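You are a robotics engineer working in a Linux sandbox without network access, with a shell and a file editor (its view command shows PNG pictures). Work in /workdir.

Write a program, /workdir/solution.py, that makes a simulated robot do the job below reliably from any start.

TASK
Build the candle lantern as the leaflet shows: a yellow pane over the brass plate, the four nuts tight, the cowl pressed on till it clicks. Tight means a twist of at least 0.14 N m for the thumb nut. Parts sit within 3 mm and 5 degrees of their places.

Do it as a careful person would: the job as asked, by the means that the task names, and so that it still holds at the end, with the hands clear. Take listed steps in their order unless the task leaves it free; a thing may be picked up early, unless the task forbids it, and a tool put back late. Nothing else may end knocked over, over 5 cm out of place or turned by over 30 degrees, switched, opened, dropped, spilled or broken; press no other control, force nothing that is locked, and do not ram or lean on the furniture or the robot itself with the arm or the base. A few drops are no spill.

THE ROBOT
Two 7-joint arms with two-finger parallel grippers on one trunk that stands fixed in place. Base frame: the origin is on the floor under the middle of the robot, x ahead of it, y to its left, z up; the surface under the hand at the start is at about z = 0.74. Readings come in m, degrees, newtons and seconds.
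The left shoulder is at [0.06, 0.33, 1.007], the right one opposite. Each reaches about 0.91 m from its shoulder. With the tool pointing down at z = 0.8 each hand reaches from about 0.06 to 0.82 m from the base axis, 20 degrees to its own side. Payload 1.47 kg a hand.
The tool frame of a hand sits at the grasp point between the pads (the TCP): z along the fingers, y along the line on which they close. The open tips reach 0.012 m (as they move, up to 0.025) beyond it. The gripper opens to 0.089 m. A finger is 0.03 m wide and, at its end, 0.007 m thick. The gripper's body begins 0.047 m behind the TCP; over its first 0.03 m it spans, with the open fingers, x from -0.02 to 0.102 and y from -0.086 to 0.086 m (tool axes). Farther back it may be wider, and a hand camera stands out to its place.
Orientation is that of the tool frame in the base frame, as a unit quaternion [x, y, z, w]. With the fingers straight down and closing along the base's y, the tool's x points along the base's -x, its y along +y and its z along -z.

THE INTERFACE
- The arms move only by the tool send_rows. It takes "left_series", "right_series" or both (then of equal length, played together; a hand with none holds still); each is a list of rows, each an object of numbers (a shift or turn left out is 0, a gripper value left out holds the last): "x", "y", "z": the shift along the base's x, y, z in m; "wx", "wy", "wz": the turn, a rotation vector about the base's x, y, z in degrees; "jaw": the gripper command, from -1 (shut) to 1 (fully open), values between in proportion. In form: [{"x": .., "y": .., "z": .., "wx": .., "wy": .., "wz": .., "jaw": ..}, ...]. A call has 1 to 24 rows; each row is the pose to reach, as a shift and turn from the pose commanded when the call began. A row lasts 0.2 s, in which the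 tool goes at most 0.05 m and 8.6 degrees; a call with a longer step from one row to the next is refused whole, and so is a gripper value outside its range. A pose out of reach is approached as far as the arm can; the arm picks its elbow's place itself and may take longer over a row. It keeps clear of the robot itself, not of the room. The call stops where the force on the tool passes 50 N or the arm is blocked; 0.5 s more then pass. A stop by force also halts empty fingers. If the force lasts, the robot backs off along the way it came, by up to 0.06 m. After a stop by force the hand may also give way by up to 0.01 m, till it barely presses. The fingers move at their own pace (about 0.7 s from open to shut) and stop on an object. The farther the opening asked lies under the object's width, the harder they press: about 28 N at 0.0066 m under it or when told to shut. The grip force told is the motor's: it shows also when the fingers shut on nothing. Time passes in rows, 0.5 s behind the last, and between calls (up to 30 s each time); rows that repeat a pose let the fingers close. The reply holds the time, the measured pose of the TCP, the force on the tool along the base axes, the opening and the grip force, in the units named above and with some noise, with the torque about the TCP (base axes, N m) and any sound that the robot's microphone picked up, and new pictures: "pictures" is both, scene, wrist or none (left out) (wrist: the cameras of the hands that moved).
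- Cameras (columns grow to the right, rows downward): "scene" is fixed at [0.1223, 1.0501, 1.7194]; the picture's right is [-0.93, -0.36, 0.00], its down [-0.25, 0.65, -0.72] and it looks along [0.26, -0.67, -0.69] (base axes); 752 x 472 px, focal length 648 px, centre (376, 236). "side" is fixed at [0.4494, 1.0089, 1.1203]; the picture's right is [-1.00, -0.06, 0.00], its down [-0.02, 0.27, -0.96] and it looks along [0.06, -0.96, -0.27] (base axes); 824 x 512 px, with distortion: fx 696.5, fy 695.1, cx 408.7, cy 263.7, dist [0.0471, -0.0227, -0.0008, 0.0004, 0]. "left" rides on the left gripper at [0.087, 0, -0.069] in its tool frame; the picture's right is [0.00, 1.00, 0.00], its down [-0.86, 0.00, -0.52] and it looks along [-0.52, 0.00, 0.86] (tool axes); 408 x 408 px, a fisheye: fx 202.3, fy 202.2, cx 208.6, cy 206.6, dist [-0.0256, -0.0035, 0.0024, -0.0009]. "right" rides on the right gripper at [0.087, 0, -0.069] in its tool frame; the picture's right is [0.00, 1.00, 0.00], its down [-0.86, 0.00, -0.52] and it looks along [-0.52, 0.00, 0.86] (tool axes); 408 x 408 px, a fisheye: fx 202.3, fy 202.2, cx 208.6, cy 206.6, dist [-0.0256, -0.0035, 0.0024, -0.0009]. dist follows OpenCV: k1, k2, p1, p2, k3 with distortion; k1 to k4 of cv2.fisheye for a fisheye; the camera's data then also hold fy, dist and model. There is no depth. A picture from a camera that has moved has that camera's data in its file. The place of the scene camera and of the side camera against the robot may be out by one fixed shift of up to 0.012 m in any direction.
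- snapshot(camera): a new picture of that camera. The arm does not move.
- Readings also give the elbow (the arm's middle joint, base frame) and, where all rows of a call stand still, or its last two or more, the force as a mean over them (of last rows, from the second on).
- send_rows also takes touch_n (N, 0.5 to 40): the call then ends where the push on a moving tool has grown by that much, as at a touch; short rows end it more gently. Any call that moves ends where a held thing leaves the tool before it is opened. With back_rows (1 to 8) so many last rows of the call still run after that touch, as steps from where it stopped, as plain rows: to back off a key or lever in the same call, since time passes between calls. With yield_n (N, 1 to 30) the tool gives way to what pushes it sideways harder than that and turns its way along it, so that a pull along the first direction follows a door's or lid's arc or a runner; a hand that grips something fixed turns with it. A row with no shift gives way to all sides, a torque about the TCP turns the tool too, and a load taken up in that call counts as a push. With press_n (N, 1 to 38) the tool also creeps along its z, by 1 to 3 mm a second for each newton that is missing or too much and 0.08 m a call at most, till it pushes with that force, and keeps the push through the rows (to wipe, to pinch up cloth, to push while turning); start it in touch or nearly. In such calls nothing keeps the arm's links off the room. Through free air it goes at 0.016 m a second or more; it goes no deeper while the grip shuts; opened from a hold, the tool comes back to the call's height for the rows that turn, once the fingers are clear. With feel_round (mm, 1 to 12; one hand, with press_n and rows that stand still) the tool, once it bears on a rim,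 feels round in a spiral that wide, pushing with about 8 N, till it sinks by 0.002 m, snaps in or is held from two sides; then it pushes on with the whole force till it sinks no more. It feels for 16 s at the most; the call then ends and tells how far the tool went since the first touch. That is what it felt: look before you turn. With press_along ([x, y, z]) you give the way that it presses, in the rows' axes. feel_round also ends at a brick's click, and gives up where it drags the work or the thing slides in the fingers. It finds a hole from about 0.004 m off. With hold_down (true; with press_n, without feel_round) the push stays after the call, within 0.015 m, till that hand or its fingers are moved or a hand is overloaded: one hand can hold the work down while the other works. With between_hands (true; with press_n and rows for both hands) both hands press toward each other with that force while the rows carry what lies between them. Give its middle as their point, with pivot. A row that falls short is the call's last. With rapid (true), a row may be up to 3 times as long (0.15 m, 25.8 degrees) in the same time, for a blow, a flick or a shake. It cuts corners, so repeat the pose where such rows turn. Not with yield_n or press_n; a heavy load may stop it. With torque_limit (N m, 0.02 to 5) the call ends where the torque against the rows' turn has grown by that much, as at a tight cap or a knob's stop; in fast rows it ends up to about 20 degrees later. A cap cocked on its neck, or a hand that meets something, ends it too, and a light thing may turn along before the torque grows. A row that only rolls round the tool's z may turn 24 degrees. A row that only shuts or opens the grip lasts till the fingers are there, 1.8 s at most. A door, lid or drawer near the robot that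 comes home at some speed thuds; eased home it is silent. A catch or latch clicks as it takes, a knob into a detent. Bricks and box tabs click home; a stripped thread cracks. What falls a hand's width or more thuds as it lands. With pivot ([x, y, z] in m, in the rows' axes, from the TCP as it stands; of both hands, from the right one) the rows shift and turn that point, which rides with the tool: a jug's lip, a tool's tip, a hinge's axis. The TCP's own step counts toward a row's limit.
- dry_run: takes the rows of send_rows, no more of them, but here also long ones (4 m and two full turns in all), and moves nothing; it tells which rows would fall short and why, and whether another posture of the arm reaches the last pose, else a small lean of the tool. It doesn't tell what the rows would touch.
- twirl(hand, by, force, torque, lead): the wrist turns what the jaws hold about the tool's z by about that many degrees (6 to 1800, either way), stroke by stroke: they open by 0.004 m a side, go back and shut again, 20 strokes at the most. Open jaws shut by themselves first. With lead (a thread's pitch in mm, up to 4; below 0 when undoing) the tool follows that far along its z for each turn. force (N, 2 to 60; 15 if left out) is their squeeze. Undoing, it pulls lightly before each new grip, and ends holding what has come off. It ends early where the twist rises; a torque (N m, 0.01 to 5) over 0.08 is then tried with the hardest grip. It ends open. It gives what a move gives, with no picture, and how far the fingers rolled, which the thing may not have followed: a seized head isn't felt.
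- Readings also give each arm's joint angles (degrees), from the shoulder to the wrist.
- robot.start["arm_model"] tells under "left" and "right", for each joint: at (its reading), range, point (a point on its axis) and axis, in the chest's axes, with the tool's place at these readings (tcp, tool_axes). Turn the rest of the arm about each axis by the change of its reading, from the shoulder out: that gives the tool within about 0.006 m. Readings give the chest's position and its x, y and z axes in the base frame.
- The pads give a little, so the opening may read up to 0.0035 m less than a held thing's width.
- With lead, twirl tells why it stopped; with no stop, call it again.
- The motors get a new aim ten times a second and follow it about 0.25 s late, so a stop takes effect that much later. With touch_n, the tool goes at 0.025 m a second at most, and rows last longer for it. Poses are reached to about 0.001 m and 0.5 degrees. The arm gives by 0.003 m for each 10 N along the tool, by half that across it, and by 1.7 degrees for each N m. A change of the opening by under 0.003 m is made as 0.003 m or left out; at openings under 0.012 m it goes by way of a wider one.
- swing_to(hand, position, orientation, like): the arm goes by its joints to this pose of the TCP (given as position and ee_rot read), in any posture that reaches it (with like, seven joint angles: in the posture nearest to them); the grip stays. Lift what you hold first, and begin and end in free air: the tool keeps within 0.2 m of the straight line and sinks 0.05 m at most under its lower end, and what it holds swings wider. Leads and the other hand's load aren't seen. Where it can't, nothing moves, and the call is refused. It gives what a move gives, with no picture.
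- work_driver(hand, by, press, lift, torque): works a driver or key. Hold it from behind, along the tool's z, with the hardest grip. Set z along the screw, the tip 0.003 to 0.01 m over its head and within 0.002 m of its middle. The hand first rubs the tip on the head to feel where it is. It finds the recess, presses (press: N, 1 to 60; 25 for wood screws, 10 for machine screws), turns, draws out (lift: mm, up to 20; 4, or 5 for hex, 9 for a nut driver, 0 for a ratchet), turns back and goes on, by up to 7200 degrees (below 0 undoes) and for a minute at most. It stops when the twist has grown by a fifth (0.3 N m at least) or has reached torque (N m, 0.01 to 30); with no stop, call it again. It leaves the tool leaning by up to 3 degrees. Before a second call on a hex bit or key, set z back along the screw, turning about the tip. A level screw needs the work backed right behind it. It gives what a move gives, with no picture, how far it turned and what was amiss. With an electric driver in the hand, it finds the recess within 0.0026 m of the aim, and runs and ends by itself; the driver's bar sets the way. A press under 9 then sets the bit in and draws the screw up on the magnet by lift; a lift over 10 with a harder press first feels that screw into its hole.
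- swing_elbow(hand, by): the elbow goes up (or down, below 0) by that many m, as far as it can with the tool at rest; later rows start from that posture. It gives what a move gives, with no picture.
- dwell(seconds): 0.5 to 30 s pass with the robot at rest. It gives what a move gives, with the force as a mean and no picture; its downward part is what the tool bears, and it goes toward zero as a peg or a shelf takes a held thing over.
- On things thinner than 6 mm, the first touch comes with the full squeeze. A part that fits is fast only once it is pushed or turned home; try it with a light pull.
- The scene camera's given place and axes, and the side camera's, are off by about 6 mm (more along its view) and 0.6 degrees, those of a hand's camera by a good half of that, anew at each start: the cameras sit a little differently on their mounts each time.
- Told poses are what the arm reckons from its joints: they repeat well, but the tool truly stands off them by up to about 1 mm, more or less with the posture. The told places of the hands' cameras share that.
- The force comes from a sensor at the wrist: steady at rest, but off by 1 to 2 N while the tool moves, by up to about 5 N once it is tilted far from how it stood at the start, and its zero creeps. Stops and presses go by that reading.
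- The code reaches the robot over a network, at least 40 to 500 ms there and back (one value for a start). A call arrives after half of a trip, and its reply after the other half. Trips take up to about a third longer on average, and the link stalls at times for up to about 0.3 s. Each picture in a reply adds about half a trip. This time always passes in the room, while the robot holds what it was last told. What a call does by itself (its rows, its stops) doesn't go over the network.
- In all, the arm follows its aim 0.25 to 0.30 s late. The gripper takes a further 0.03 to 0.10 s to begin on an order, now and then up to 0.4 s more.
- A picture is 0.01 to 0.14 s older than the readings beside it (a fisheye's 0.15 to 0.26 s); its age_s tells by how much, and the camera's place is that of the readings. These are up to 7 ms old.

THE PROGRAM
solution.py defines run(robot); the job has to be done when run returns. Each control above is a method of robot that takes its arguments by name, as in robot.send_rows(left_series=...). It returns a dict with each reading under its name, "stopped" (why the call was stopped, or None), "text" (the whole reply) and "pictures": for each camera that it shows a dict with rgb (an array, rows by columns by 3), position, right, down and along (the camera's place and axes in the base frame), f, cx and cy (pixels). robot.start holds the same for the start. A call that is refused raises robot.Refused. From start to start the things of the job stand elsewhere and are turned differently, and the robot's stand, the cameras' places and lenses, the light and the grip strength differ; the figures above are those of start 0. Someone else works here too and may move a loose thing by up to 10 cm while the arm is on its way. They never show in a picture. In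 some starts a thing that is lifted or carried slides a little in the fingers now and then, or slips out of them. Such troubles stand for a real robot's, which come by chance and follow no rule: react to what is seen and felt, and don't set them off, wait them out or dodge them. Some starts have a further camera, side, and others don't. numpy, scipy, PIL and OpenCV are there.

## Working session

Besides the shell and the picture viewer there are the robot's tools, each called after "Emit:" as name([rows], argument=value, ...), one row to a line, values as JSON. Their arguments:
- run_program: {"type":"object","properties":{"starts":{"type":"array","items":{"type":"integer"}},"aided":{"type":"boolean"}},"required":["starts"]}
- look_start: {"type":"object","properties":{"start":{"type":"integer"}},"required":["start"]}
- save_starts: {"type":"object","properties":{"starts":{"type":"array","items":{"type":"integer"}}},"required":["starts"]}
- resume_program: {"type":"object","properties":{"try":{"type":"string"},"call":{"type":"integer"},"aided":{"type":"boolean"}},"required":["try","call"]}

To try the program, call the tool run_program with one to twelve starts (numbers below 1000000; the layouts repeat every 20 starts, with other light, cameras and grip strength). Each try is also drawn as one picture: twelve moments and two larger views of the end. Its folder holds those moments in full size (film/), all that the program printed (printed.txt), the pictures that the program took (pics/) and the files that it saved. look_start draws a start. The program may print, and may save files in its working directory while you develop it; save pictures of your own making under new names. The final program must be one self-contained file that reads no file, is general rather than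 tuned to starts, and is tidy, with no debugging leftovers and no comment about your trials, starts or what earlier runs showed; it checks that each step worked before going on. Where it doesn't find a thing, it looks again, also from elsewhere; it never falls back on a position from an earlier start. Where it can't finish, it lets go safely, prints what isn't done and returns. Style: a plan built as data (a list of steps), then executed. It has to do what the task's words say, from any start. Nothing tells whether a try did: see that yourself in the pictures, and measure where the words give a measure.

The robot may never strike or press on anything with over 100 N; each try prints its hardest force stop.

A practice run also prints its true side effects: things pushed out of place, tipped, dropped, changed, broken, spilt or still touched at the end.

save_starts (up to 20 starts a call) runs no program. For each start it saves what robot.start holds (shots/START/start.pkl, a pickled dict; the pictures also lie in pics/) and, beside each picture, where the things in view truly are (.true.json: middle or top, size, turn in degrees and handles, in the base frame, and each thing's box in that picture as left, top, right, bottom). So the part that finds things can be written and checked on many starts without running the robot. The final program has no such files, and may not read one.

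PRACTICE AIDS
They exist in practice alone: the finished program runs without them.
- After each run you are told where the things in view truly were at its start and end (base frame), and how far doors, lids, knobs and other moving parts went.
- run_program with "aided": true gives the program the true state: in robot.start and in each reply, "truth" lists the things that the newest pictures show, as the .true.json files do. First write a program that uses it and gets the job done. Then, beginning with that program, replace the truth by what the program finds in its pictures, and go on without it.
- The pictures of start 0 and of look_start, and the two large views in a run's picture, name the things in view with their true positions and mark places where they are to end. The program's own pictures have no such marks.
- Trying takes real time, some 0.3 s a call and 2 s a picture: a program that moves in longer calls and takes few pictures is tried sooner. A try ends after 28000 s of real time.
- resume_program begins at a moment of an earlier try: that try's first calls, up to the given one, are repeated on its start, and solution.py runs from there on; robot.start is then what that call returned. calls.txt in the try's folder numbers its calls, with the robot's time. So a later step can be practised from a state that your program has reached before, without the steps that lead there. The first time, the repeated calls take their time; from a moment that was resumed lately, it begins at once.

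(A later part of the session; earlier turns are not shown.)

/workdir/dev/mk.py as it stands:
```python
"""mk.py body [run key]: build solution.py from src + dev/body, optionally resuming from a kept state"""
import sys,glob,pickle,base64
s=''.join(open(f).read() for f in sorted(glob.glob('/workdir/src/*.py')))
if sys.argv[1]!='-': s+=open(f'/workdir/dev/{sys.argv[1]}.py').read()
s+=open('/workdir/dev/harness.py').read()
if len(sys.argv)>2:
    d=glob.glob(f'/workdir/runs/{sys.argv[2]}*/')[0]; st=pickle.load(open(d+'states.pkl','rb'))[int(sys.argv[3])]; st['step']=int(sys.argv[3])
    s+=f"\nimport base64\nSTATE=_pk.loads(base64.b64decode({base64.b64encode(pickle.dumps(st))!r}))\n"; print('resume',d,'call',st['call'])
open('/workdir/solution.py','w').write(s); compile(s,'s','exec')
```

```bash
cd /workdir && sed -n '/^57[0-9]:/p' runs/029_start167/dbg.txt | cut -c1-170; python dev/final.py /tmp/f.py && python dev/mk.py - && cat dev/nt.sh
```

```text
571: shut 0.0204 [-0.2 -1.  -0.5]
571: LIFT nut 1250 [ 0.43 -0.16  0.77]
2195 lines 112952 bytes; longest 144 over140 3 over120 57
#!/bin/bash
# nt.sh RUN [pattern]: compact notes of each try
for d in /workdir/runs/$1*/; do echo "== $(basename $d)"; grep -E "${2:-NOTE|TROUBLE|DROP|gone|put down|heard th}" $d/dbg.txt | sed -E 's/yaw [-0-9.]+ n \[[^]]*\] //; s/([0-9]{2,})\.[0-9]*/\1/g; s/(\.[0-9]{2})[0-9]+/\1/g; s/NOTE //; s/TROUBLE OutOfReach the/OOR/; s/hand does not get to//; s/yellow pane/Y/; s/teal pane/T/; s/ +/ /g; s/\[ /[/g; s/ \]/]/g; s/sup //; s/[][]//g; s/heard //' | cut -c1-${W:-110} | tr '\n' '|'; echo; done
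```

Emit:
run_program(starts=[300,301,302,303,304,305,306,307,308,309,310,311])

```text
start 300: the program ran to its end; ended at 1784 s after 797 calls; force stops 0; side effects: none; picture: runs/037_start300/film.png
truly, at the start (base frame, m): lantern base middle [0.506, 0.211, 0.802], turned -80.0 degrees; candle dish middle [0.318, 0.106, 0.748], turned 151.0 degrees; stub candle middle [0.363, 0.032, 0.762], turned 137.0 degrees; grooved post middle [0.336, 0.442, 0.795], turned -72.0 degrees; yellow pane middle [0.452, 0.389, 0.791], turned -94.0 degrees; grooved post middle [0.352, 0.395, 0.795], turned 108.0 degrees; teal pane middle [0.487, 0.387, 0.791], turned -94.0 degrees; grooved post middle [0.367, 0.347, 0.795], turned 18.0 degrees; yellow pane middle [0.557, 0.382, 0.791], turned -94.0 degrees; grooved post middle [0.383, 0.3, 0.795], turned -72.0 degrees; teal pane middle [0.522, 0.384, 0.791], turned -94.0 degrees; top frame middle [0.596, -0.027, 0.745], turned -164.0 degrees; copper hood middle [0.346, -0.211, 0.765], turned 93.0 degrees; thumb nut middle [0.564, -0.146, 0.747], turned 83.0 degrees; thumb nut middle [0.56, -0.218, 0.747], turned -64.0 degrees; thumb nut middle [0.451, 0.039, 0.747], turned -175.0 degrees
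truly, at the end (base frame, m): lantern base middle [0.509, 0.201, 0.802], turned -83.0 degrees; candle dish middle [0.509, 0.2, 0.761], turned -172.0 degrees; stub candle middle [0.509, 0.2, 0.779], turned 175.0 degrees; grooved post middle [0.549, 0.253, 0.798], turned -173.0 degrees; yellow pane middle [0.555, 0.206, 0.799], turned 98.0 degrees; grooved post middle [0.561, 0.161, 0.798], turned 97.0 degrees; teal pane middle [0.515, 0.155, 0.799], turned -173.0 degrees; grooved post middle [0.47, 0.15, 0.798], turned 7.0 degrees; yellow pane middle [0.464, 0.195, 0.799], turned 97.0 degrees; grooved post middle [0.458, 0.241, 0.798], turned -82.0 degrees; teal pane middle [0.503, 0.247, 0.799], turned -173.0 degrees; top frame middle [0.509, 0.201, 0.848], turned -82.0 degrees; copper hood middle [0.509, 0.202, 0.871], turned 98.0 degrees; thumb nut middle [0.56, 0.161, 0.86], turned 29.0 degrees; thumb nut middle [0.469, 0.15, 0.86], turned -30.0 degrees; thumb nut middle [0.457, 0.241, 0.86], turned -141.0 degrees
SLID 1 hops 23 calls 797 real 1157 cpu 87

start 301: the program ran to its end; ended at 4188 s after 2044 calls; force stops 0; side effects: none; picture: runs/037_start301/film.png
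truly, at the start (base frame, m): lantern base middle [0.718, 0.059, 0.802], turned -64.0 degrees; candle dish middle [0.495, 0.025, 0.748], turned 112.0 degrees; stub candle middle [0.672, -0.319, 0.762], turned -106.0 degrees; grooved post middle [0.472, 0.363, 0.795], turned -79.0 degrees; yellow pane middle [0.604, 0.236, 0.791], turned -103.0 degrees; grooved post middle [0.482, 0.314, 0.795], turned 101.0 degrees; teal pane middle [0.638, 0.227, 0.791], turned -103.0 degrees; grooved post middle [0.492, 0.265, 0.795], turned 11.0 degrees; yellow pane middle [0.706, 0.211, 0.791], turned -103.0 degrees; grooved post middle [0.502, 0.216, 0.795], turned -79.0 degrees; teal pane middle [0.672, 0.219, 0.791], turned -103.0 degrees; top frame middle [0.665, -0.138, 0.745], turned -67.0 degrees; copper hood middle [0.487, -0.335, 0.765], turned -110.0 degrees; thumb nut middle [0.474, -0.204, 0.747], turned -60.0 degrees; thumb nut middle [0.534, -0.122, 0.747], turned 23.0 degrees; thumb nut middle [0.428, 0.153, 0.747], turned -54.0 degrees
truly, at the end (base frame, m): lantern base middle [0.602, 0.087, 0.802], turned -68.0 degrees; candle dish middle [0.602, 0.087, 0.761], turned 22.0 degrees; stub candle middle [0.601, 0.087, 0.779], turned -83.0 degrees; grooved post middle [0.542, 0.113, 0.798], turned -69.0 degrees; yellow pane middle [0.646, 0.104, 0.799], turned 112.0 degrees; grooved post middle [0.662, 0.062, 0.798], turned 111.0 degrees; teal pane middle [0.585, 0.129, 0.799], turned -158.0 degrees; grooved post middle [0.576, 0.028, 0.798], turned 21.0 degrees; yellow pane middle [0.559, 0.07, 0.799], turned 112.0 degrees; grooved post middle [0.628, 0.147, 0.798], turned -158.0 degrees; teal pane middle [0.619, 0.044, 0.799], turned -158.0 degrees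; top frame middle [0.602, 0.087, 0.848], turned 22.0 degrees; copper hood middle [0.602, 0.087, 0.871], turned -68.0 degrees; thumb nut middle [0.542, 0.113, 0.86], turned -54.0 degrees; thumb nut middle [0.662, 0.061, 0.86], turned 17.0 degrees; thumb nut middle [0.576, 0.027, 0.86], turned -93.0 degrees
Trouble in step 'nut 4 onto its rod': the nut slipped out of the fingers.
Trouble in step 'the cowl onto the chimney': the cowl is not where it was.
Trouble in step 'the cowl onto the chimney': the cowl does not go in.
Trouble in step 'the cowl onto the chimney': the cowl does not go in.
Trouble in step 'the cowl onto the chimney': the cowl does not go in.
Trouble in step 'the cowl onto the chimney': the cowl does not go in.
Trouble in step 'the cowl onto the chimney': the cowl does not go in.
Trouble in step 'the cowl onto the chimney': the cowl does not go in.
Trouble in step 'the cowl onto the chimney': the cowl does not go in.
Stopped, as the cowl does not go in. Not done: the cowl onto the chimney; the cowl clicked home
SLID 56 hops 203 calls 2044 real 3103 cpu 250

start 302: the program ran to its end; ended at 1673 s after 841 calls; force stops 0; side effects: none; picture: runs/037_start302/film.png
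truly, at the start (base frame, m): lantern base middle [0.457, 0.171, 0.802], turned 81.0 degrees; candle dish middle [0.316, 0.041, 0.748], turned -37.0 degrees; stub candle middle [0.433, -0.208, 0.762], turned 33.0 degrees; grooved post middle [0.288, 0.472, 0.795], turned -80.0 degrees; yellow pane middle [0.47, 0.319, 0.791], turned -53.0 degrees; grooved post middle [0.297, 0.422, 0.795], turned 100.0 degrees; teal pane middle [0.498, 0.34, 0.791], turned -53.0 degrees; grooved post middle [0.306, 0.373, 0.795], turned 10.0 degrees; yellow pane middle [0.554, 0.382, 0.791], turned -53.0 degrees; grooved post middle [0.315, 0.324, 0.795], turned -80.0 degrees; teal pane middle [0.526, 0.361, 0.791], turned -53.0 degrees; top frame middle [0.474, -0.03, 0.745], turned 10.0 degrees; copper hood middle [0.33, -0.319, 0.765], turned -51.0 degrees; thumb nut middle [0.28, -0.02, 0.747], turned -104.0 degrees; thumb nut middle [0.338, -0.142, 0.747], turned -121.0 degrees; thumb nut middle [0.64, -0.146, 0.747], turned 141.0 degrees
truly, at the end (base frame, m): lantern base middle [0.461, 0.169, 0.802], turned 74.0 degrees; candle dish middle [0.461, 0.169, 0.761], turned -53.0 degrees; stub candle middle [0.461, 0.17, 0.779], turned 136.0 degrees; grooved post middle [0.492, 0.111, 0.798], turned 74.0 degrees; yellow pane middle [0.505, 0.155, 0.799], turned -106.0 degrees; grooved post middle [0.518, 0.2, 0.798], turned 164.0 degrees; teal pane middle [0.474, 0.213, 0.799], turned -17.0 degrees; grooved post middle [0.43, 0.226, 0.798], turned -106.0 degrees; yellow pane middle [0.417, 0.182, 0.799], turned -107.0 degrees; grooved post middle [0.403, 0.138, 0.798], turned -16.0 degrees; teal pane middle [0.449, 0.124, 0.799], turned -17.0 degrees; top frame middle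 [0.461, 0.168, 0.848], turned 74.0 degrees; copper hood middle [0.462, 0.168, 0.871], turned -16.0 degrees; thumb nut middle [0.404, 0.138, 0.86], turned -144.0 degrees; thumb nut middle [0.43, 0.226, 0.86], turned -111.0 degrees; thumb nut middle [0.518, 0.2, 0.86], turned -176.0 degrees
SLID 0 hops 28 calls 841 real 1163 cpu 98

start 303: the program ran to its end; ended at 1436 s after 784 calls; force stops 0; side effects: none; picture: runs/037_start303/film.png
truly, at the start (base frame, m): lantern base middle [0.595, 0.031, 0.802], turned 121.0 degrees; candle dish middle [0.368, -0.044, 0.748], turned 125.0 degrees; stub candle middle [0.431, -0.122, 0.762], turned -28.0 degrees; grooved post middle [0.366, 0.27, 0.795], turned -76.0 degrees; yellow pane middle [0.482, 0.219, 0.791], turned -101.0 degrees; grooved post middle [0.379, 0.221, 0.795], turned 104.0 degrees; teal pane middle [0.516, 0.212, 0.791], turned -101.0 degrees; grooved post middle [0.391, 0.173, 0.795], turned 14.0 degrees; yellow pane middle [0.585, 0.198, 0.791], turned -101.0 degrees; grooved post middle [0.403, 0.124, 0.795], turned -76.0 degrees; teal pane middle [0.55, 0.205, 0.791], turned -101.0 degrees; top frame middle [0.55, -0.235, 0.745], turned -78.0 degrees; copper hood middle [0.345, -0.371, 0.765], turned -43.0 degrees; thumb nut middle [0.327, 0.023, 0.747], turned 42.0 degrees; thumb nut middle [0.366, -0.242, 0.747], turned -111.0 degrees; thumb nut middle [0.597, -0.108, 0.747], turned 150.0 degrees
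truly, at the end (base frame, m): lantern base middle [0.597, 0.031, 0.802], turned 118.0 degrees; candle dish middle [0.597, 0.032, 0.761], turned 124.0 degrees; stub candle middle [0.597, 0.032, 0.779], turned -29.0 degrees; grooved post middle [0.659, 0.012, 0.798], turned 118.0 degrees; yellow pane middle [0.638, 0.052, 0.799], turned -62.0 degrees; grooved post middle [0.578, -0.031, 0.798], turned 28.0 degrees; teal pane middle [0.576, 0.072, 0.799], turned 28.0 degrees; grooved post middle [0.535, 0.05, 0.798], turned -61.0 degrees; yellow pane middle [0.556, 0.01, 0.799], turned -62.0 degrees; grooved post middle [0.616, 0.094, 0.798], turned -152.0 degrees; teal pane middle [0.618, -0.009, 0.799], turned 28.0 degrees; top frame middle [0.597, 0.032, 0.848], turned -63.0 degrees; copper hood middle [0.597, 0.032, 0.871], turned 28.0 degrees; thumb nut middle [0.659, 0.012, 0.86], turned 37.0 degrees; thumb nut middle [0.578, -0.031, 0.86], turned -144.0 degrees; thumb nut middle [0.616, 0.094, 0.86], turned 178.0 degrees
SLID 0 hops 24 calls 784 real 1033 cpu 89

start 304: the program ran to its end; ended at 1976 s after 1008 calls; force stops 0; side effects: none; picture: runs/037_start304/film.png
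truly, at the start (base frame, m): lantern base middle [0.688, 0.046, 0.802], turned 143.0 degrees; candle dish middle [0.362, 0.12, 0.748], turned -169.0 degrees; stub candle middle [0.453, 0.102, 0.762], turned -23.0 degrees; grooved post middle [0.429, 0.365, 0.795], turned -90.0 degrees; yellow pane middle [0.502, 0.258, 0.791], turned -107.0 degrees; grooved post middle [0.429, 0.315, 0.795], turned 90.0 degrees; teal pane middle [0.536, 0.248, 0.791], turned -107.0 degrees; grooved post middle [0.429, 0.265, 0.795], turned 0.0 degrees; yellow pane middle [0.603, 0.227, 0.791], turned -107.0 degrees; grooved post middle [0.429, 0.215, 0.795], turned -90.0 degrees; teal pane middle [0.569, 0.237, 0.791], turned -107.0 degrees; top frame middle [0.571, -0.132, 0.745], turned -100.0 degrees; copper hood middle [0.507, -0.395, 0.765], turned -89.0 degrees; thumb nut middle [0.388, -0.012, 0.747], turned -54.0 degrees; thumb nut middle [0.758, -0.272, 0.747], turned 152.0 degrees; thumb nut middle [0.486, -0.022, 0.747], turned 97.0 degrees
truly, at the end (base frame, m): lantern base middle [0.615, 0.084, 0.802], turned 141.0 degrees; candle dish middle [0.614, 0.083, 0.761], turned 141.0 degrees; stub candle middle [0.614, 0.083, 0.779], turned -2.0 degrees; grooved post middle [0.68, 0.09, 0.798], turned 141.0 degrees; yellow pane middle [0.644, 0.119, 0.799], turned 141.0 degrees; grooved post middle [0.622, 0.019, 0.798], turned 52.0 degrees; teal pane middle [0.579, 0.113, 0.799], turned -129.0 degrees; grooved post middle [0.608, 0.149, 0.798], turned -129.0 degrees; yellow pane middle [0.585, 0.048, 0.799], turned 141.0 degrees; grooved post middle [0.55, 0.077, 0.798], turned -39.0 degrees; teal pane middle [0.651, 0.054, 0.799], turned -129.0 degrees; top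 frame middle [0.615, 0.085, 0.848], turned -40.0 degrees; copper hood middle [0.614, 0.085, 0.871], turned 50.0 degrees; thumb nut middle [0.679, 0.09, 0.86], turned -61.0 degrees; thumb nut middle [0.621, 0.019, 0.86], turned 148.0 degrees; thumb nut middle [0.55, 0.077, 0.86], turned 146.0 degrees
Trouble in step 'nut 3 onto its rod': the nut is not where it was.
Trouble in step 'the hood into the frame': the hood slipped out of the fingers.
SLID 0 hops 29 calls 1008 real 1310 cpu 156

start 305: the program ran to its end; ended at 1636 s after 849 calls; force stops 0; side effects: none; picture: runs/037_start305/film.png
truly, at the start (base frame, m): lantern base middle [0.477, 0.109, 0.802], turned 80.0 degrees; candle dish middle [0.303, -0.055, 0.748], turned -92.0 degrees; stub candle middle [0.598, -0.167, 0.762], turned 113.0 degrees; grooved post middle [0.356, 0.265, 0.795], turned -93.0 degrees; yellow pane middle [0.486, 0.277, 0.791], turned -76.0 degrees; grooved post middle [0.354, 0.215, 0.795], turned 87.0 degrees; teal pane middle [0.52, 0.285, 0.791], turned -76.0 degrees; grooved post middle [0.352, 0.165, 0.795], turned -3.0 degrees; yellow pane middle [0.588, 0.302, 0.791], turned -76.0 degrees; grooved post middle [0.349, 0.115, 0.795], turned -93.0 degrees; teal pane middle [0.554, 0.294, 0.791], turned -76.0 degrees; top frame middle [0.472, -0.08, 0.745], turned 57.0 degrees; copper hood middle [0.308, -0.176, 0.765], turned 79.0 degrees; thumb nut middle [0.573, -0.261, 0.747], turned -136.0 degrees; thumb nut middle [0.294, -0.305, 0.747], turned 45.0 degrees; thumb nut middle [0.309, 0.017, 0.747], turned -173.0 degrees
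truly, at the end (base frame, m): lantern base middle [0.481, 0.114, 0.802], turned 78.0 degrees; candle dish middle [0.481, 0.113, 0.761], turned -67.0 degrees; stub candle middle [0.481, 0.114, 0.779], turned 131.0 degrees; grooved post middle [0.536, 0.149, 0.798], turned 168.0 degrees; yellow pane middle [0.435, 0.123, 0.799], turned -102.0 degrees; grooved post middle [0.516, 0.059, 0.798], turned 77.0 degrees; teal pane middle [0.491, 0.159, 0.799], turned -12.0 degrees; grooved post middle [0.426, 0.079, 0.798], turned -11.0 degrees; yellow pane middle [0.527, 0.104, 0.799], turned -103.0 degrees; grooved post middle [0.446, 0.169, 0.798], turned -103.0 degrees; teal pane middle [0.472, 0.069, 0.799], turned -13.0 degrees; top frame middle [0.482, 0.114, 0.848], turned 77.0 degrees; copper hood middle [0.481, 0.114, 0.871], turned 167.0 degrees; thumb nut middle [0.426, 0.079, 0.86], turned 179.0 degrees; thumb nut middle [0.446, 0.169, 0.86], turned 62.0 degrees; thumb nut middle [0.516, 0.059, 0.86], turned 112.0 degrees
Trouble in step 'the dish into the recess': the dish is not where it was.
Trouble in step 'the hood into the frame': the hood slipped out of the fingers.
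SLID 2 hops 25 calls 849 real 1162 cpu 127

start 306: the program ran to its end; ended at 1521 s after 830 calls; force stops 0; side effects: none; picture: runs/037_start306/film.png
truly, at the start (base frame, m): lantern base middle [0.585, 0.052, 0.802], turned -160.0 degrees; candle dish middle [0.343, -0.144, 0.748], turned -105.0 degrees; stub candle middle [0.638, -0.219, 0.762], turned -20.0 degrees; grooved post middle [0.378, 0.34, 0.795], turned -90.0 degrees; yellow pane middle [0.471, 0.204, 0.791], turned -68.0 degrees; grooved post middle [0.379, 0.29, 0.795], turned 90.0 degrees; teal pane middle [0.503, 0.217, 0.791], turned -68.0 degrees; grooved post middle [0.379, 0.24, 0.795], turned 0.0 degrees; yellow pane middle [0.568, 0.243, 0.791], turned -68.0 degrees; grooved post middle [0.379, 0.19, 0.795], turned -90.0 degrees; teal pane middle [0.535, 0.23, 0.791], turned -68.0 degrees; top frame middle [0.465, -0.126, 0.745], turned -19.0 degrees; copper hood middle [0.489, -0.333, 0.765], turned -176.0 degrees; thumb nut middle [0.71, -0.018, 0.747], turned 139.0 degrees; thumb nut middle [0.409, -0.302, 0.747], turned -48.0 degrees; thumb nut middle [0.333, -0.058, 0.747], turned -174.0 degrees
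truly, at the end (base frame, m): lantern base middle [0.588, 0.051, 0.802], turned -164.0 degrees; candle dish middle [0.588, 0.052, 0.761], turned -58.0 degrees; stub candle middle [0.587, 0.052, 0.779], turned -6.0 degrees; grooved post middle [0.531, 0.083, 0.798], turned -76.0 degrees; yellow pane middle [0.601, 0.006, 0.799], turned 16.0 degrees; grooved post middle [0.62, 0.108, 0.798], turned -164.0 degrees; teal pane middle [0.633, 0.064, 0.799], turned -75.0 degrees; grooved post middle [0.645, 0.019, 0.798], turned 107.0 degrees; yellow pane middle [0.575, 0.095, 0.799], turned 16.0 degrees; grooved post middle [0.557, -0.006, 0.798], turned 16.0 degrees; teal pane middle [0.544, 0.038, 0.799], turned -74.0 degrees; top frame middle [0.588, 0.052, 0.848], turned 15.0 degrees; copper hood middle [0.588, 0.052, 0.871], turned -165.0 degrees; thumb nut middle [0.645, 0.02, 0.86], turned 156.0 degrees; thumb nut middle [0.557, -0.005, 0.86], turned -31.0 degrees; thumb nut middle [0.62, 0.108, 0.86], turned 173.0 degrees
SLID 0 hops 26 calls 830 real 1063 cpu 90

start 307: the program ran to its end; ended at 1871 s after 900 calls; force stops 0; side effects: none; picture: runs/037_start307/film.png
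truly, at the start (base frame, m): lantern base middle [0.527, 0.12, 0.802], turned 88.0 degrees; candle dish middle [0.339, -0.022, 0.748], turned 70.0 degrees; stub candle middle [0.286, -0.255, 0.762], turned -165.0 degrees; grooved post middle [0.346, 0.296, 0.795], turned -104.0 degrees; yellow pane middle [0.418, 0.275, 0.791], turned -74.0 degrees; grooved post middle [0.334, 0.247, 0.795], turned 76.0 degrees; teal pane middle [0.452, 0.285, 0.791], turned -74.0 degrees; grooved post middle [0.322, 0.199, 0.795], turned -14.0 degrees; yellow pane middle [0.519, 0.304, 0.791], turned -74.0 degrees; grooved post middle [0.311, 0.15, 0.795], turned -104.0 degrees; teal pane middle [0.486, 0.294, 0.791], turned -74.0 degrees; top frame middle [0.521, -0.185, 0.745], turned -7.0 degrees; copper hood middle [0.593, -0.379, 0.765], turned 154.0 degrees; thumb nut middle [0.305, -0.451, 0.747], turned -127.0 degrees; thumb nut middle [0.464, -0.307, 0.747], turned -144.0 degrees; thumb nut middle [0.645, -0.167, 0.747], turned -109.0 degrees
truly, at the end (base frame, m): lantern base middle [0.529, 0.114, 0.802], turned 85.0 degrees; candle dish middle [0.529, 0.114, 0.761], turned 94.0 degrees; stub candle middle [0.529, 0.115, 0.779], turned -110.0 degrees; grooved post middle [0.571, 0.064, 0.798], turned 84.0 degrees; yellow pane middle [0.574, 0.11, 0.799], turned -95.0 degrees; grooved post middle [0.579, 0.155, 0.798], turned 174.0 degrees; teal pane middle [0.525, 0.068, 0.799], turned -5.0 degrees; grooved post middle [0.478, 0.073, 0.798], turned -6.0 degrees; yellow pane middle [0.483, 0.118, 0.799], turned -95.0 degrees; grooved post middle [0.487, 0.164, 0.798], turned -97.0 degrees; teal pane middle [0.533, 0.16, 0.799], turned -6.0 degrees; top frame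 middle [0.529, 0.115, 0.848], turned -6.0 degrees; copper hood middle [0.529, 0.115, 0.871], turned 174.0 degrees; thumb nut middle [0.487, 0.164, 0.86], turned -75.0 degrees; thumb nut middle [0.479, 0.073, 0.86], turned -152.0 degrees; thumb nut middle [0.579, 0.156, 0.86], turned -87.0 degrees
SLID 1 hops 31 calls 900 real 1172 cpu 98

start 308: the program ran to its end; ended at 1722 s after 854 calls; force stops 0; side effects: none; picture: runs/037_start308/film.png
truly, at the start (base frame, m): lantern base middle [0.456, 0.02, 0.802], turned -171.0 degrees; candle dish middle [0.513, -0.145, 0.748], turned -105.0 degrees; stub candle middle [0.701, -0.377, 0.762], turned 90.0 degrees; grooved post middle [0.327, 0.216, 0.795], turned -93.0 degrees; yellow pane middle [0.573, 0.15, 0.791], turned -81.0 degrees; grooved post middle [0.325, 0.166, 0.795], turned 87.0 degrees; teal pane middle [0.607, 0.156, 0.791], turned -81.0 degrees; grooved post middle [0.323, 0.116, 0.795], turned -3.0 degrees; yellow pane middle [0.676, 0.167, 0.791], turned -81.0 degrees; grooved post middle [0.321, 0.066, 0.795], turned -93.0 degrees; teal pane middle [0.642, 0.161, 0.791], turned -81.0 degrees; top frame middle [0.631, -0.197, 0.745], turned -79.0 degrees; copper hood middle [0.562, -0.362, 0.765], turned 62.0 degrees; thumb nut middle [0.329, -0.041, 0.747], turned -61.0 degrees; thumb nut middle [0.363, -0.396, 0.747], turned 76.0 degrees; thumb nut middle [0.467, -0.304, 0.747], turned 59.0 degrees
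truly, at the end (base frame, m): lantern base middle [0.456, 0.019, 0.802], turned -179.0 degrees; candle dish middle [0.456, 0.019, 0.761], turned -103.0 degrees; stub candle middle [0.457, 0.018, 0.779], turned 92.0 degrees; grooved post middle [0.501, 0.066, 0.798], turned -179.0 degrees; yellow pane middle [0.457, -0.027, 0.799], turned 2.0 degrees; grooved post middle [0.411, -0.028, 0.798], turned 1.0 degrees; teal pane middle [0.502, 0.02, 0.799], turned -89.0 degrees; grooved post middle [0.409, 0.064, 0.798], turned -88.0 degrees; yellow pane middle [0.456, 0.065, 0.799], turned 1.0 degrees; grooved post middle [0.503, -0.025, 0.798], turned 92.0 degrees; teal pane middle [0.41, 0.018, 0.799], turned -89.0 degrees; top frame middle [0.457, 0.02, 0.848], turned -88.0 degrees; copper hood middle [0.456, 0.02, 0.871], turned 92.0 degrees; thumb nut middle [0.503, -0.026, 0.86], turned 28.0 degrees; thumb nut middle [0.501, 0.066, 0.86], turned 78.0 degrees; thumb nut middle [0.411, -0.028, 0.86], turned 45.0 degrees
Trouble in step 'nut 1 onto its rod': the nut is not where it was.
SLID 0 hops 24 calls 854 real 1151 cpu 105

start 309: the program ran to its end; ended at 1737 s after 852 calls; force stops 0; side effects: none; picture: runs/037_start309/film.png
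truly, at the start (base frame, m): lantern base middle [0.557, 0.219, 0.802], turned 3.0 degrees; candle dish middle [0.569, 0.027, 0.748], turned -52.0 degrees; stub candle middle [0.285, -0.063, 0.762], turned -163.0 degrees; grooved post middle [0.423, 0.415, 0.795], turned -96.0 degrees; yellow pane middle [0.498, 0.383, 0.791], turned -105.0 degrees; grooved post middle [0.418, 0.365, 0.795], turned 84.0 degrees; teal pane middle [0.531, 0.374, 0.791], turned -105.0 degrees; grooved post middle [0.413, 0.315, 0.795], turned -6.0 degrees; yellow pane middle [0.599, 0.356, 0.791], turned -105.0 degrees; grooved post middle [0.408, 0.265, 0.795], turned -96.0 degrees; teal pane middle [0.565, 0.365, 0.791], turned -105.0 degrees; top frame middle [0.424, 0.008, 0.745], turned 48.0 degrees; copper hood middle [0.412, -0.152, 0.765], turned -56.0 degrees; thumb nut middle [0.431, 0.199, 0.747], turned -47.0 degrees; thumb nut middle [0.315, 0.187, 0.747], turned 117.0 degrees; thumb nut middle [0.328, -0.19, 0.747], turned -91.0 degrees
truly, at the end (base frame, m): lantern base middle [0.558, 0.216, 0.802], turned 0.0 degrees; candle dish middle [0.558, 0.214, 0.761], turned -53.0 degrees; stub candle middle [0.557, 0.214, 0.779], turned -103.0 degrees; grooved post middle [0.604, 0.261, 0.798], turned -180.0 degrees; yellow pane middle [0.558, 0.17, 0.799], turned -180.0 degrees; grooved post middle [0.512, 0.169, 0.798], turned -1.0 degrees; teal pane middle [0.605, 0.215, 0.799], turned 90.0 degrees; grooved post middle [0.512, 0.262, 0.798], turned -89.0 degrees; yellow pane middle [0.558, 0.262, 0.799], turned 180.0 degrees; grooved post middle [0.604, 0.17, 0.798], turned 89.0 degrees; teal pane middle [0.513, 0.215, 0.799], turned 90.0 degrees; top frame middle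 [0.558, 0.216, 0.848], turned 90.0 degrees; copper hood middle [0.557, 0.216, 0.871], turned 0.0 degrees; thumb nut middle [0.512, 0.262, 0.86], turned 65.0 degrees; thumb nut middle [0.604, 0.262, 0.86], turned 121.0 degrees; thumb nut middle [0.512, 0.17, 0.86], turned -35.0 degrees
SLID 0 hops 30 calls 852 real 1135 cpu 92

start 310: the program ran to its end; ended at 1787 s after 927 calls; force stops 0; side effects: none; picture: runs/037_start310/film.png
truly, at the start (base frame, m): lantern base middle [0.66, 0.191, 0.802], turned -163.0 degrees; candle dish middle [0.474, 0.222, 0.748], turned -92.0 degrees; stub candle middle [0.499, -0.085, 0.762], turned -5.0 degrees; grooved post middle [0.38, 0.53, 0.795], turned -74.0 degrees; yellow pane middle [0.524, 0.37, 0.791], turned -96.0 degrees; grooved post middle [0.394, 0.482, 0.795], turned 106.0 degrees; teal pane middle [0.559, 0.366, 0.791], turned -96.0 degrees; grooved post middle [0.408, 0.434, 0.795], turned 16.0 degrees; yellow pane middle [0.628, 0.358, 0.791], turned -96.0 degrees; grooved post middle [0.422, 0.386, 0.795], turned -74.0 degrees; teal pane middle [0.594, 0.362, 0.791], turned -96.0 degrees; top frame middle [0.655, -0.183, 0.745], turned 145.0 degrees; copper hood middle [0.611, -0.039, 0.765], turned -11.0 degrees; thumb nut middle [0.515, 0.023, 0.747], turned 72.0 degrees; thumb nut middle [0.469, 0.099, 0.747], turned -46.0 degrees; thumb nut middle [0.609, 0.067, 0.747], turned -35.0 degrees
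truly, at the end (base frame, m): lantern base middle [0.626, 0.191, 0.802], turned -167.0 degrees; candle dish middle [0.627, 0.191, 0.761], turned -48.0 degrees; stub candle middle [0.627, 0.191, 0.779], turned 38.0 degrees; grooved post middle [0.661, 0.246, 0.798], turned -167.0 degrees; yellow pane middle [0.635, 0.146, 0.799], turned -167.0 degrees; grooved post middle [0.571, 0.226, 0.798], turned -77.0 degrees; teal pane middle [0.582, 0.18, 0.799], turned 102.0 degrees; grooved post middle [0.681, 0.156, 0.798], turned 102.0 degrees; yellow pane middle [0.616, 0.237, 0.799], turned -167.0 degrees; grooved post middle [0.591, 0.136, 0.798], turned 13.0 degrees; teal pane middle [0.672, 0.201, 0.799], turned 103.0 degrees; top frame middle [0.626, 0.192, 0.848], turned 103.0 degrees; copper hood middle [0.626, 0.192, 0.871], turned 13.0 degrees; thumb nut middle [0.591, 0.136, 0.86], turned 19.0 degrees; thumb nut middle [0.661, 0.246, 0.86], turned -70.0 degrees; thumb nut middle [0.681, 0.157, 0.86], turned 4.0 degrees
Trouble in step 'the frame over the rods': the frame is not where it was.
SLID 0 hops 29 calls 927 real 1189 cpu 108

start 311: the program ran to its end; ended at 1597 s after 848 calls; force stops 0; side effects: none; picture: runs/037_start311/film.png
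truly, at the start (base frame, m): lantern base middle [0.586, 0.219, 0.802], turned 173.0 degrees; candle dish middle [0.288, 0.143, 0.748], turned -20.0 degrees; stub candle middle [0.356, 0.205, 0.762], turned 11.0 degrees; grooved post middle [0.312, 0.464, 0.795], turned -89.0 degrees; yellow pane middle [0.417, 0.379, 0.791], turned -68.0 degrees; grooved post middle [0.313, 0.414, 0.795], turned 91.0 degrees; teal pane middle [0.449, 0.392, 0.791], turned -68.0 degrees; grooved post middle [0.314, 0.364, 0.795], turned 1.0 degrees; yellow pane middle [0.514, 0.419, 0.791], turned -68.0 degrees; grooved post middle [0.316, 0.314, 0.795], turned -89.0 degrees; teal pane middle [0.482, 0.406, 0.791], turned -68.0 degrees; top frame middle [0.527, -0.146, 0.745], turned 166.0 degrees; copper hood middle [0.596, -0.332, 0.765], turned -49.0 degrees; thumb nut middle [0.343, -0.274, 0.747], turned -142.0 degrees; thumb nut middle [0.308, 0.07, 0.747], turned 42.0 degrees; thumb nut middle [0.344, -0.112, 0.747], turned 49.0 degrees
truly, at the end (base frame, m): lantern base middle [0.592, 0.214, 0.802], turned 169.0 degrees; candle dish middle [0.591, 0.214, 0.761], turned 58.0 degrees; stub candle middle [0.591, 0.214, 0.779], turned 30.0 degrees; grooved post middle [0.646, 0.25, 0.798], turned 168.0 degrees; yellow pane middle [0.583, 0.169, 0.799], turned -11.0 degrees; grooved post middle [0.537, 0.178, 0.798], turned -12.0 degrees; teal pane middle [0.637, 0.205, 0.799], turned -102.0 degrees; grooved post middle [0.556, 0.269, 0.798], turned -102.0 degrees; yellow pane middle [0.601, 0.26, 0.799], turned -12.0 degrees; grooved post middle [0.628, 0.16, 0.798], turned 79.0 degrees; teal pane middle [0.546, 0.222, 0.799], turned -102.0 degrees; top frame middle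 [0.592, 0.214, 0.848], turned 168.0 degrees; copper hood middle [0.591, 0.214, 0.871], turned -11.0 degrees; thumb nut middle [0.556, 0.268, 0.86], turned -124.0 degrees; thumb nut middle [0.538, 0.178, 0.86], turned 30.0 degrees; thumb nut middle [0.646, 0.25, 0.86], turned 65.0 degrees
SLID 0 hops 31 calls 848 real 1088 cpu 93
```

```bash
cd /workdir && n=$(grep -n "KEEP 21" runs/037_start301/dbg.txt | cut -d: -f1); sed -n "$n,\$p" runs/037_start301/dbg.txt | head -64 | cut -c1-190; python dev/t49.py 037
```

```text
799: KEEP 21
799: STEP hood - - right 2.858
803: sight [hood [ 485.35 -335.01  740.03] yaw -20.45 n [-0.01 -0.03] sup 0.81/263] 0.93 [-0.36  0.4  -0.05]
806: sight [hood [ 485.63 -335.24  740.39] yaw -20.36 n [ 0.03 -0.05] sup 0.90/602] 0.95 [ 0.3  -0.23  0.36]
809: shut 0.0235 [-1.3 -0.9  3.2]
809: LIFT hood 1572 [ 0.49 -0.34  0.8 ]
813: held SLID 3 [1.79 0.61 1.95] [hood [ 1.27  0.61 61.16] yaw -148.81 n [-0.59 -0.08] sup 0.79/309]
813: lantern [base [599.19  87.72 740.21] yaw 112.57 n [0.07 0.06] sup 0.30/81] 0.67
813: error [ -1.68  -3.76 -48.56] [-0.04  0.79  1.15]
816: held SLID 3 [1.65 0.51 2.28] [hood [ 1.14  0.51 61.49] yaw -149.06 n [-0.82 -0.07] sup 0.60/274]
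816: lantern [base [598.62  87.26 740.12] yaw 112.46 n [0.08 0.05] sup 0.25/178] 0.66
816: error [ -0.22  -0.27 -11.73] [-0.18  0.17 -0.06]
819: settled 3 0.2393 [-0.14  0.13 -0.02]
820: lowered, short -0.3716 [0.2 0.6 0.5] [-0.05 -0.07  0.03] True
820: lowered, short -0.3716 [0.2 0.6 0.5] [-0.05 -0.07  0.03] True
824: lantern [base [599.1   87.08 739.98] yaw 112.44 n [ 0.   -0.08] sup 0.79/80] 0.75
824: confirm [hood [598.91  86.6  846.61] yaw 21.75 n [ 0.   -0.08] sup 0.67/301] 0.82 [-0.31 -0.24  0.14 -0.   -0.   -0.69]
824: KEEP 22
824: RELAY cowl right 5.536 24 [ 0.69 -0.09]
826: sight [cowl [790.72 -92.29 739.12] yaw -0.50 n [ 0.04 -0.  ] sup 1.00/50] 0.88 [-0.24  0.3  -0.1 ]
829: sight [cowl [790.78 -92.33 739.03] yaw -0.50 n [ 0.04 -0.01] sup 0.34/146] 0 [ 0.06 -0.05 -0.08]
829: TROUBLE Lost the cowl is not where it was 
832: NOTE hunt [cowl [830.66 -20.17 758.68] yaw -92.61 n [ 2.3  50.56] sup 1.00/50] tilt 118 0.89 0.53  
834: NOTE hunt [cowl [831.14 -19.7  758.57] yaw -90.04 n [ 0.03 49.31] sup 0.98/100] tilt 121 0.88 0.55  
834: NOTE drag [cowl [831.14 -19.7  758.57] yaw -90.04 n [ 0.03 49.31] sup 0.98/100] right [-38.64  10.35   0.  ] 35
839: NOTE dragged [ 2.6 -1.   4.5] [-34.25   9.46 -28.3 ]
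843: NOTE hunt [cowl [830.52  -9.76 739.98] yaw -45.21 n [-0.  0.] sup 1.00/48] tilt 0 0.82 0.58  
845: NOTE hunt [cowl [824.59  -4.09 757.9 ] yaw 136.21 n [ 32.79 -31.43] sup 0.96/96] tilt 128 0.86 0.62  
845: NOTE retrieve [cowl [824.59  -4.09 757.9 ] yaw 136.21 n [ 32.79 -31.43] sup 0.96/96] 22.65 left  15 37
851: sight [cowl [825.35  -4.28 757.96] yaw 136.21 n [ 32.79 -31.43] sup 0.88/50] 0.87 [ 0.76 -0.19  0.06]
854: sight [cowl [824.75  -3.9  758.41] yaw 136.21 n [ 32.78 -31.43] sup 0.69/150] 0.99 [-0.6   0.39  0.44]
857: shut 0.0356 [ 2.2  1.5 -2.3]
857: LIFT cowl 1681 [ 0.83 -0.    0.77]
864: put down, short 11.82
877: lantern [base [598.71  88.16 740.25] yaw 112.32 n [0.   0.08] sup 0.94/245] 0.77
877: gone [cowl [634.56 -61.34 758.02] yaw 30.00 n [-0. -0.] sup 0.05/146]
877: NOTE hunt [cowl [603.74 -79.13 739.84] yaw 122.18 n [ 0. -0.] sup 0.92/150] tilt 0 0.84 0.78  
887: NOTE hunt [cowl [603.59 -78.94 739.61] yaw 115.65 n [0.01 0.  ] sup 0.88/300] tilt 0 0.82 0.76  
887: STEP cowl - - left 3.065
892: unwound left [ 28.   3.   3. 106.  -0.  71. -15.] [0.48 0.08 1.01] None
894: sight [cowl [605.13 -80.57 739.59] yaw 115.65 n [0.01 0.  ] sup 0.98/46] 0.86 [ 1.54 -1.63 -0.02]
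897: sight [cowl [604.69 -80.31 739.76] yaw 115.65 n [ 0.01 -0.  ] sup 0.77/141] 0.86 [-0.44  0.26  0.17]
900: shut 0.0361 [ 0.7  0.2 -0.9]
900: LIFT cowl 1786 [ 0.6  -0.08  0.77]
904: held SLID -5 [ 0.82 -0.27 -6.16] [cowl [ 1.18 -0.27 23.28] yaw 0.00 n [ 0.1  -0.01] sup 0.61/69]
904: lantern [base [599.51  86.4  740.08] yaw 112.32 n [-0.05 -0.01] sup 1.00/133] 0.82
904: error [ -0.03  -2.77 -44.65] [-0.   -0.08 -0.66]
907: held SLID -5 [ 0.82 -0.46 -6.32] [cowl [ 1.18 -0.46 23.12] yaw 0.00 n [ 0.03 -0.01] sup 0.62/69]
907: lantern [base [599.46  86.36 740.07] yaw 112.33 n [-0.02 -0.03] sup 0.99/250] 0.82
907: error [ -0.46   0.24 -14.79] [ 0.08  0.   -0.02]
908: settled 1 0.2562 [0.08 0.08 0.01]
909: lowered, short 12.69 [ 1.1  0.  -1. ] [-0.03  0.19  0.02] True
910: felt ['the left tool went since the first touch: [-0.0005, -0.003, -0.0005]']
911: lowered, short 12.19 [1.8 0.6 0.9] [-0.07  0.13  0.03] True
917: settled 5 0.1768 [ 0.12 -0.18 -0.21]
918: lowered, short 12.19 [ 0.6  0.3 -0.5] [-0.03  0.17  0.02] True
919: felt ['the left tool went since the first touch: [-0.0002, -0.0032, -0.0003]']
920: lowered, short 11.99 [1.5 0.3 1.4] [0.   0.16 0.01] True
922: held SLID -5 [ 0.    0.15 -3.94] [cowl [ 0.37  0.15 25.5 ] yaw -0.00 n [-0.21  0.  ] sup 0.45/67]
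922: lantern [base [599.69  86.42 740.12] yaw 112.33 n [ 0.01 -0.03] sup 1.00/91] 0.81
922: error [  2.78   2.96 -15.6 ] [ 0.26 -0.1   0.14]
925: held SLID -5 [ 0.97  0.61 -4.16] [cowl [ 1.34  0.61 25.28] yaw 0.00 n [0.27 0.01] sup 0.63/68]
925: lantern [base [599.76  86.33 740.14] yaw 112.31 n [-0.02 -0.03] sup 1.00/217] 0.83
925: error [ -0.1    0.94 -15.69] [-0.4  -0.82 -0.49]
037_start300 32 sink 1.7 0.0 zmin 882.6 Fxy 1.5 Fz 0.4 | 1.6 -0.9 -1.5 ; -1.5 -1.8 -0.3 ; -2.3 -0.8 -0.3 ; -0.6 -0.0 -0.5
037_start301 32 sink 0.4 -2.3 zmin 881.7 Fxy 0.9 Fz 0.2 | -1.9 -2.7 -0.1 ; 1.0 -3.4 -2.8 ; 0.3 -1.1 0.2 ; 1.2 -0.2 -1.1
037_start302 35 sink 2.0 1.0 zmin 884.1 Fxy 1.0 Fz 0.4 | 1.5 -0.8 -1.1 ; 2.2 -3.4 -2.2 ; -0.8 -1.7 -0.8 ; 4.1 1.1 -3.1
037_start303 33 sink 1.4 -0.3 zmin 882.5 Fxy 0.9 Fz 1.6 | 0.1 -1.2 -0.2 ; -0.3 -1.9 -1.9 ; -0.5 -1.7 0.3 ; 0.5 -2.4 -1.0
037_start304 32 sink 0.5 -1.4 zmin 881.5 Fxy 0.8 Fz -0.2 | 0.5 2.0 -1.0 ; 1.0 0.9 0.2 ; 0.1 0.6 -1.1 ; -0.2 -1.0 0.3
037_start305 33 sink 1.2 -1.3 zmin 881.7 Fxy 1.2 Fz 0.6 | 0.6 -0.1 -1.5 ; 2.4 -2.3 -0.3 ; 1.2 -0.3 -0.4 ; 1.0 -0.2 -0.8
037_start306 34 sink 1.3 -0.3 zmin 882.4 Fxy 1.5 Fz 1.4 | 1.5 1.9 -2.4 ; -0.5 0.4 -0.1 ; 2.3 -1.3 0.1 ; 4.4 0.0 -1.9
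037_start307 35 sink 1.4 -0.1 zmin 882.8 Fxy 0.9 Fz 0.3 | 0.3 -0.6 -0.1 ; -1.5 -2.3 -1.9 ; -1.7 -1.7 -0.5 ; 1.2 -1.2 -1.1
037_start308 34 sink 1.2 -0.3 zmin 882.0 Fxy 1.3 Fz 0.7 | -2.6 4.7 -5.3 ; 0.5 -3.1 -0.8 ; 0.2 0.3 0.3 ; 2.3 0.2 -0.5
037_start309 32 sink 1.4 -0.3 zmin 882.9 Fxy 1.2 Fz 0.2 | -0.1 2.4 -1.5 ; 1.7 0.0 -0.4 ; 0.5 1.4 -0.9 ; 0.8 -0.7 0.4
037_start310 34 sink 1.0 -1.3 zmin 882.1 Fxy 0.5 Fz 0.2 | 0.1 2.0 -2.0 ; 1.6 -0.6 -0.6 ; 0.6 1.4 -0.7 ; 2.2 -0.4 -1.1
037_start311 34 sink 0.9 -1.2 zmin 880.6 Fxy 1.4 Fz 0.1 | 0.4 1.1 -2.3 ; 2.5 -0.8 -0.3 ; 1.3 1.2 -0.7 ; 3.2 0.5 -1.1
[ -0.9  -0.    1.2 885.4   0.6  -0.1] [[ -1.8  -0.2  -1.3 881.7   0.1  -1.4]
 [ -0.9   0.    1.  885.1   0.6  -0.1]
 [  0.    0.1   5.5 889.2   1.4   1.3]]
```

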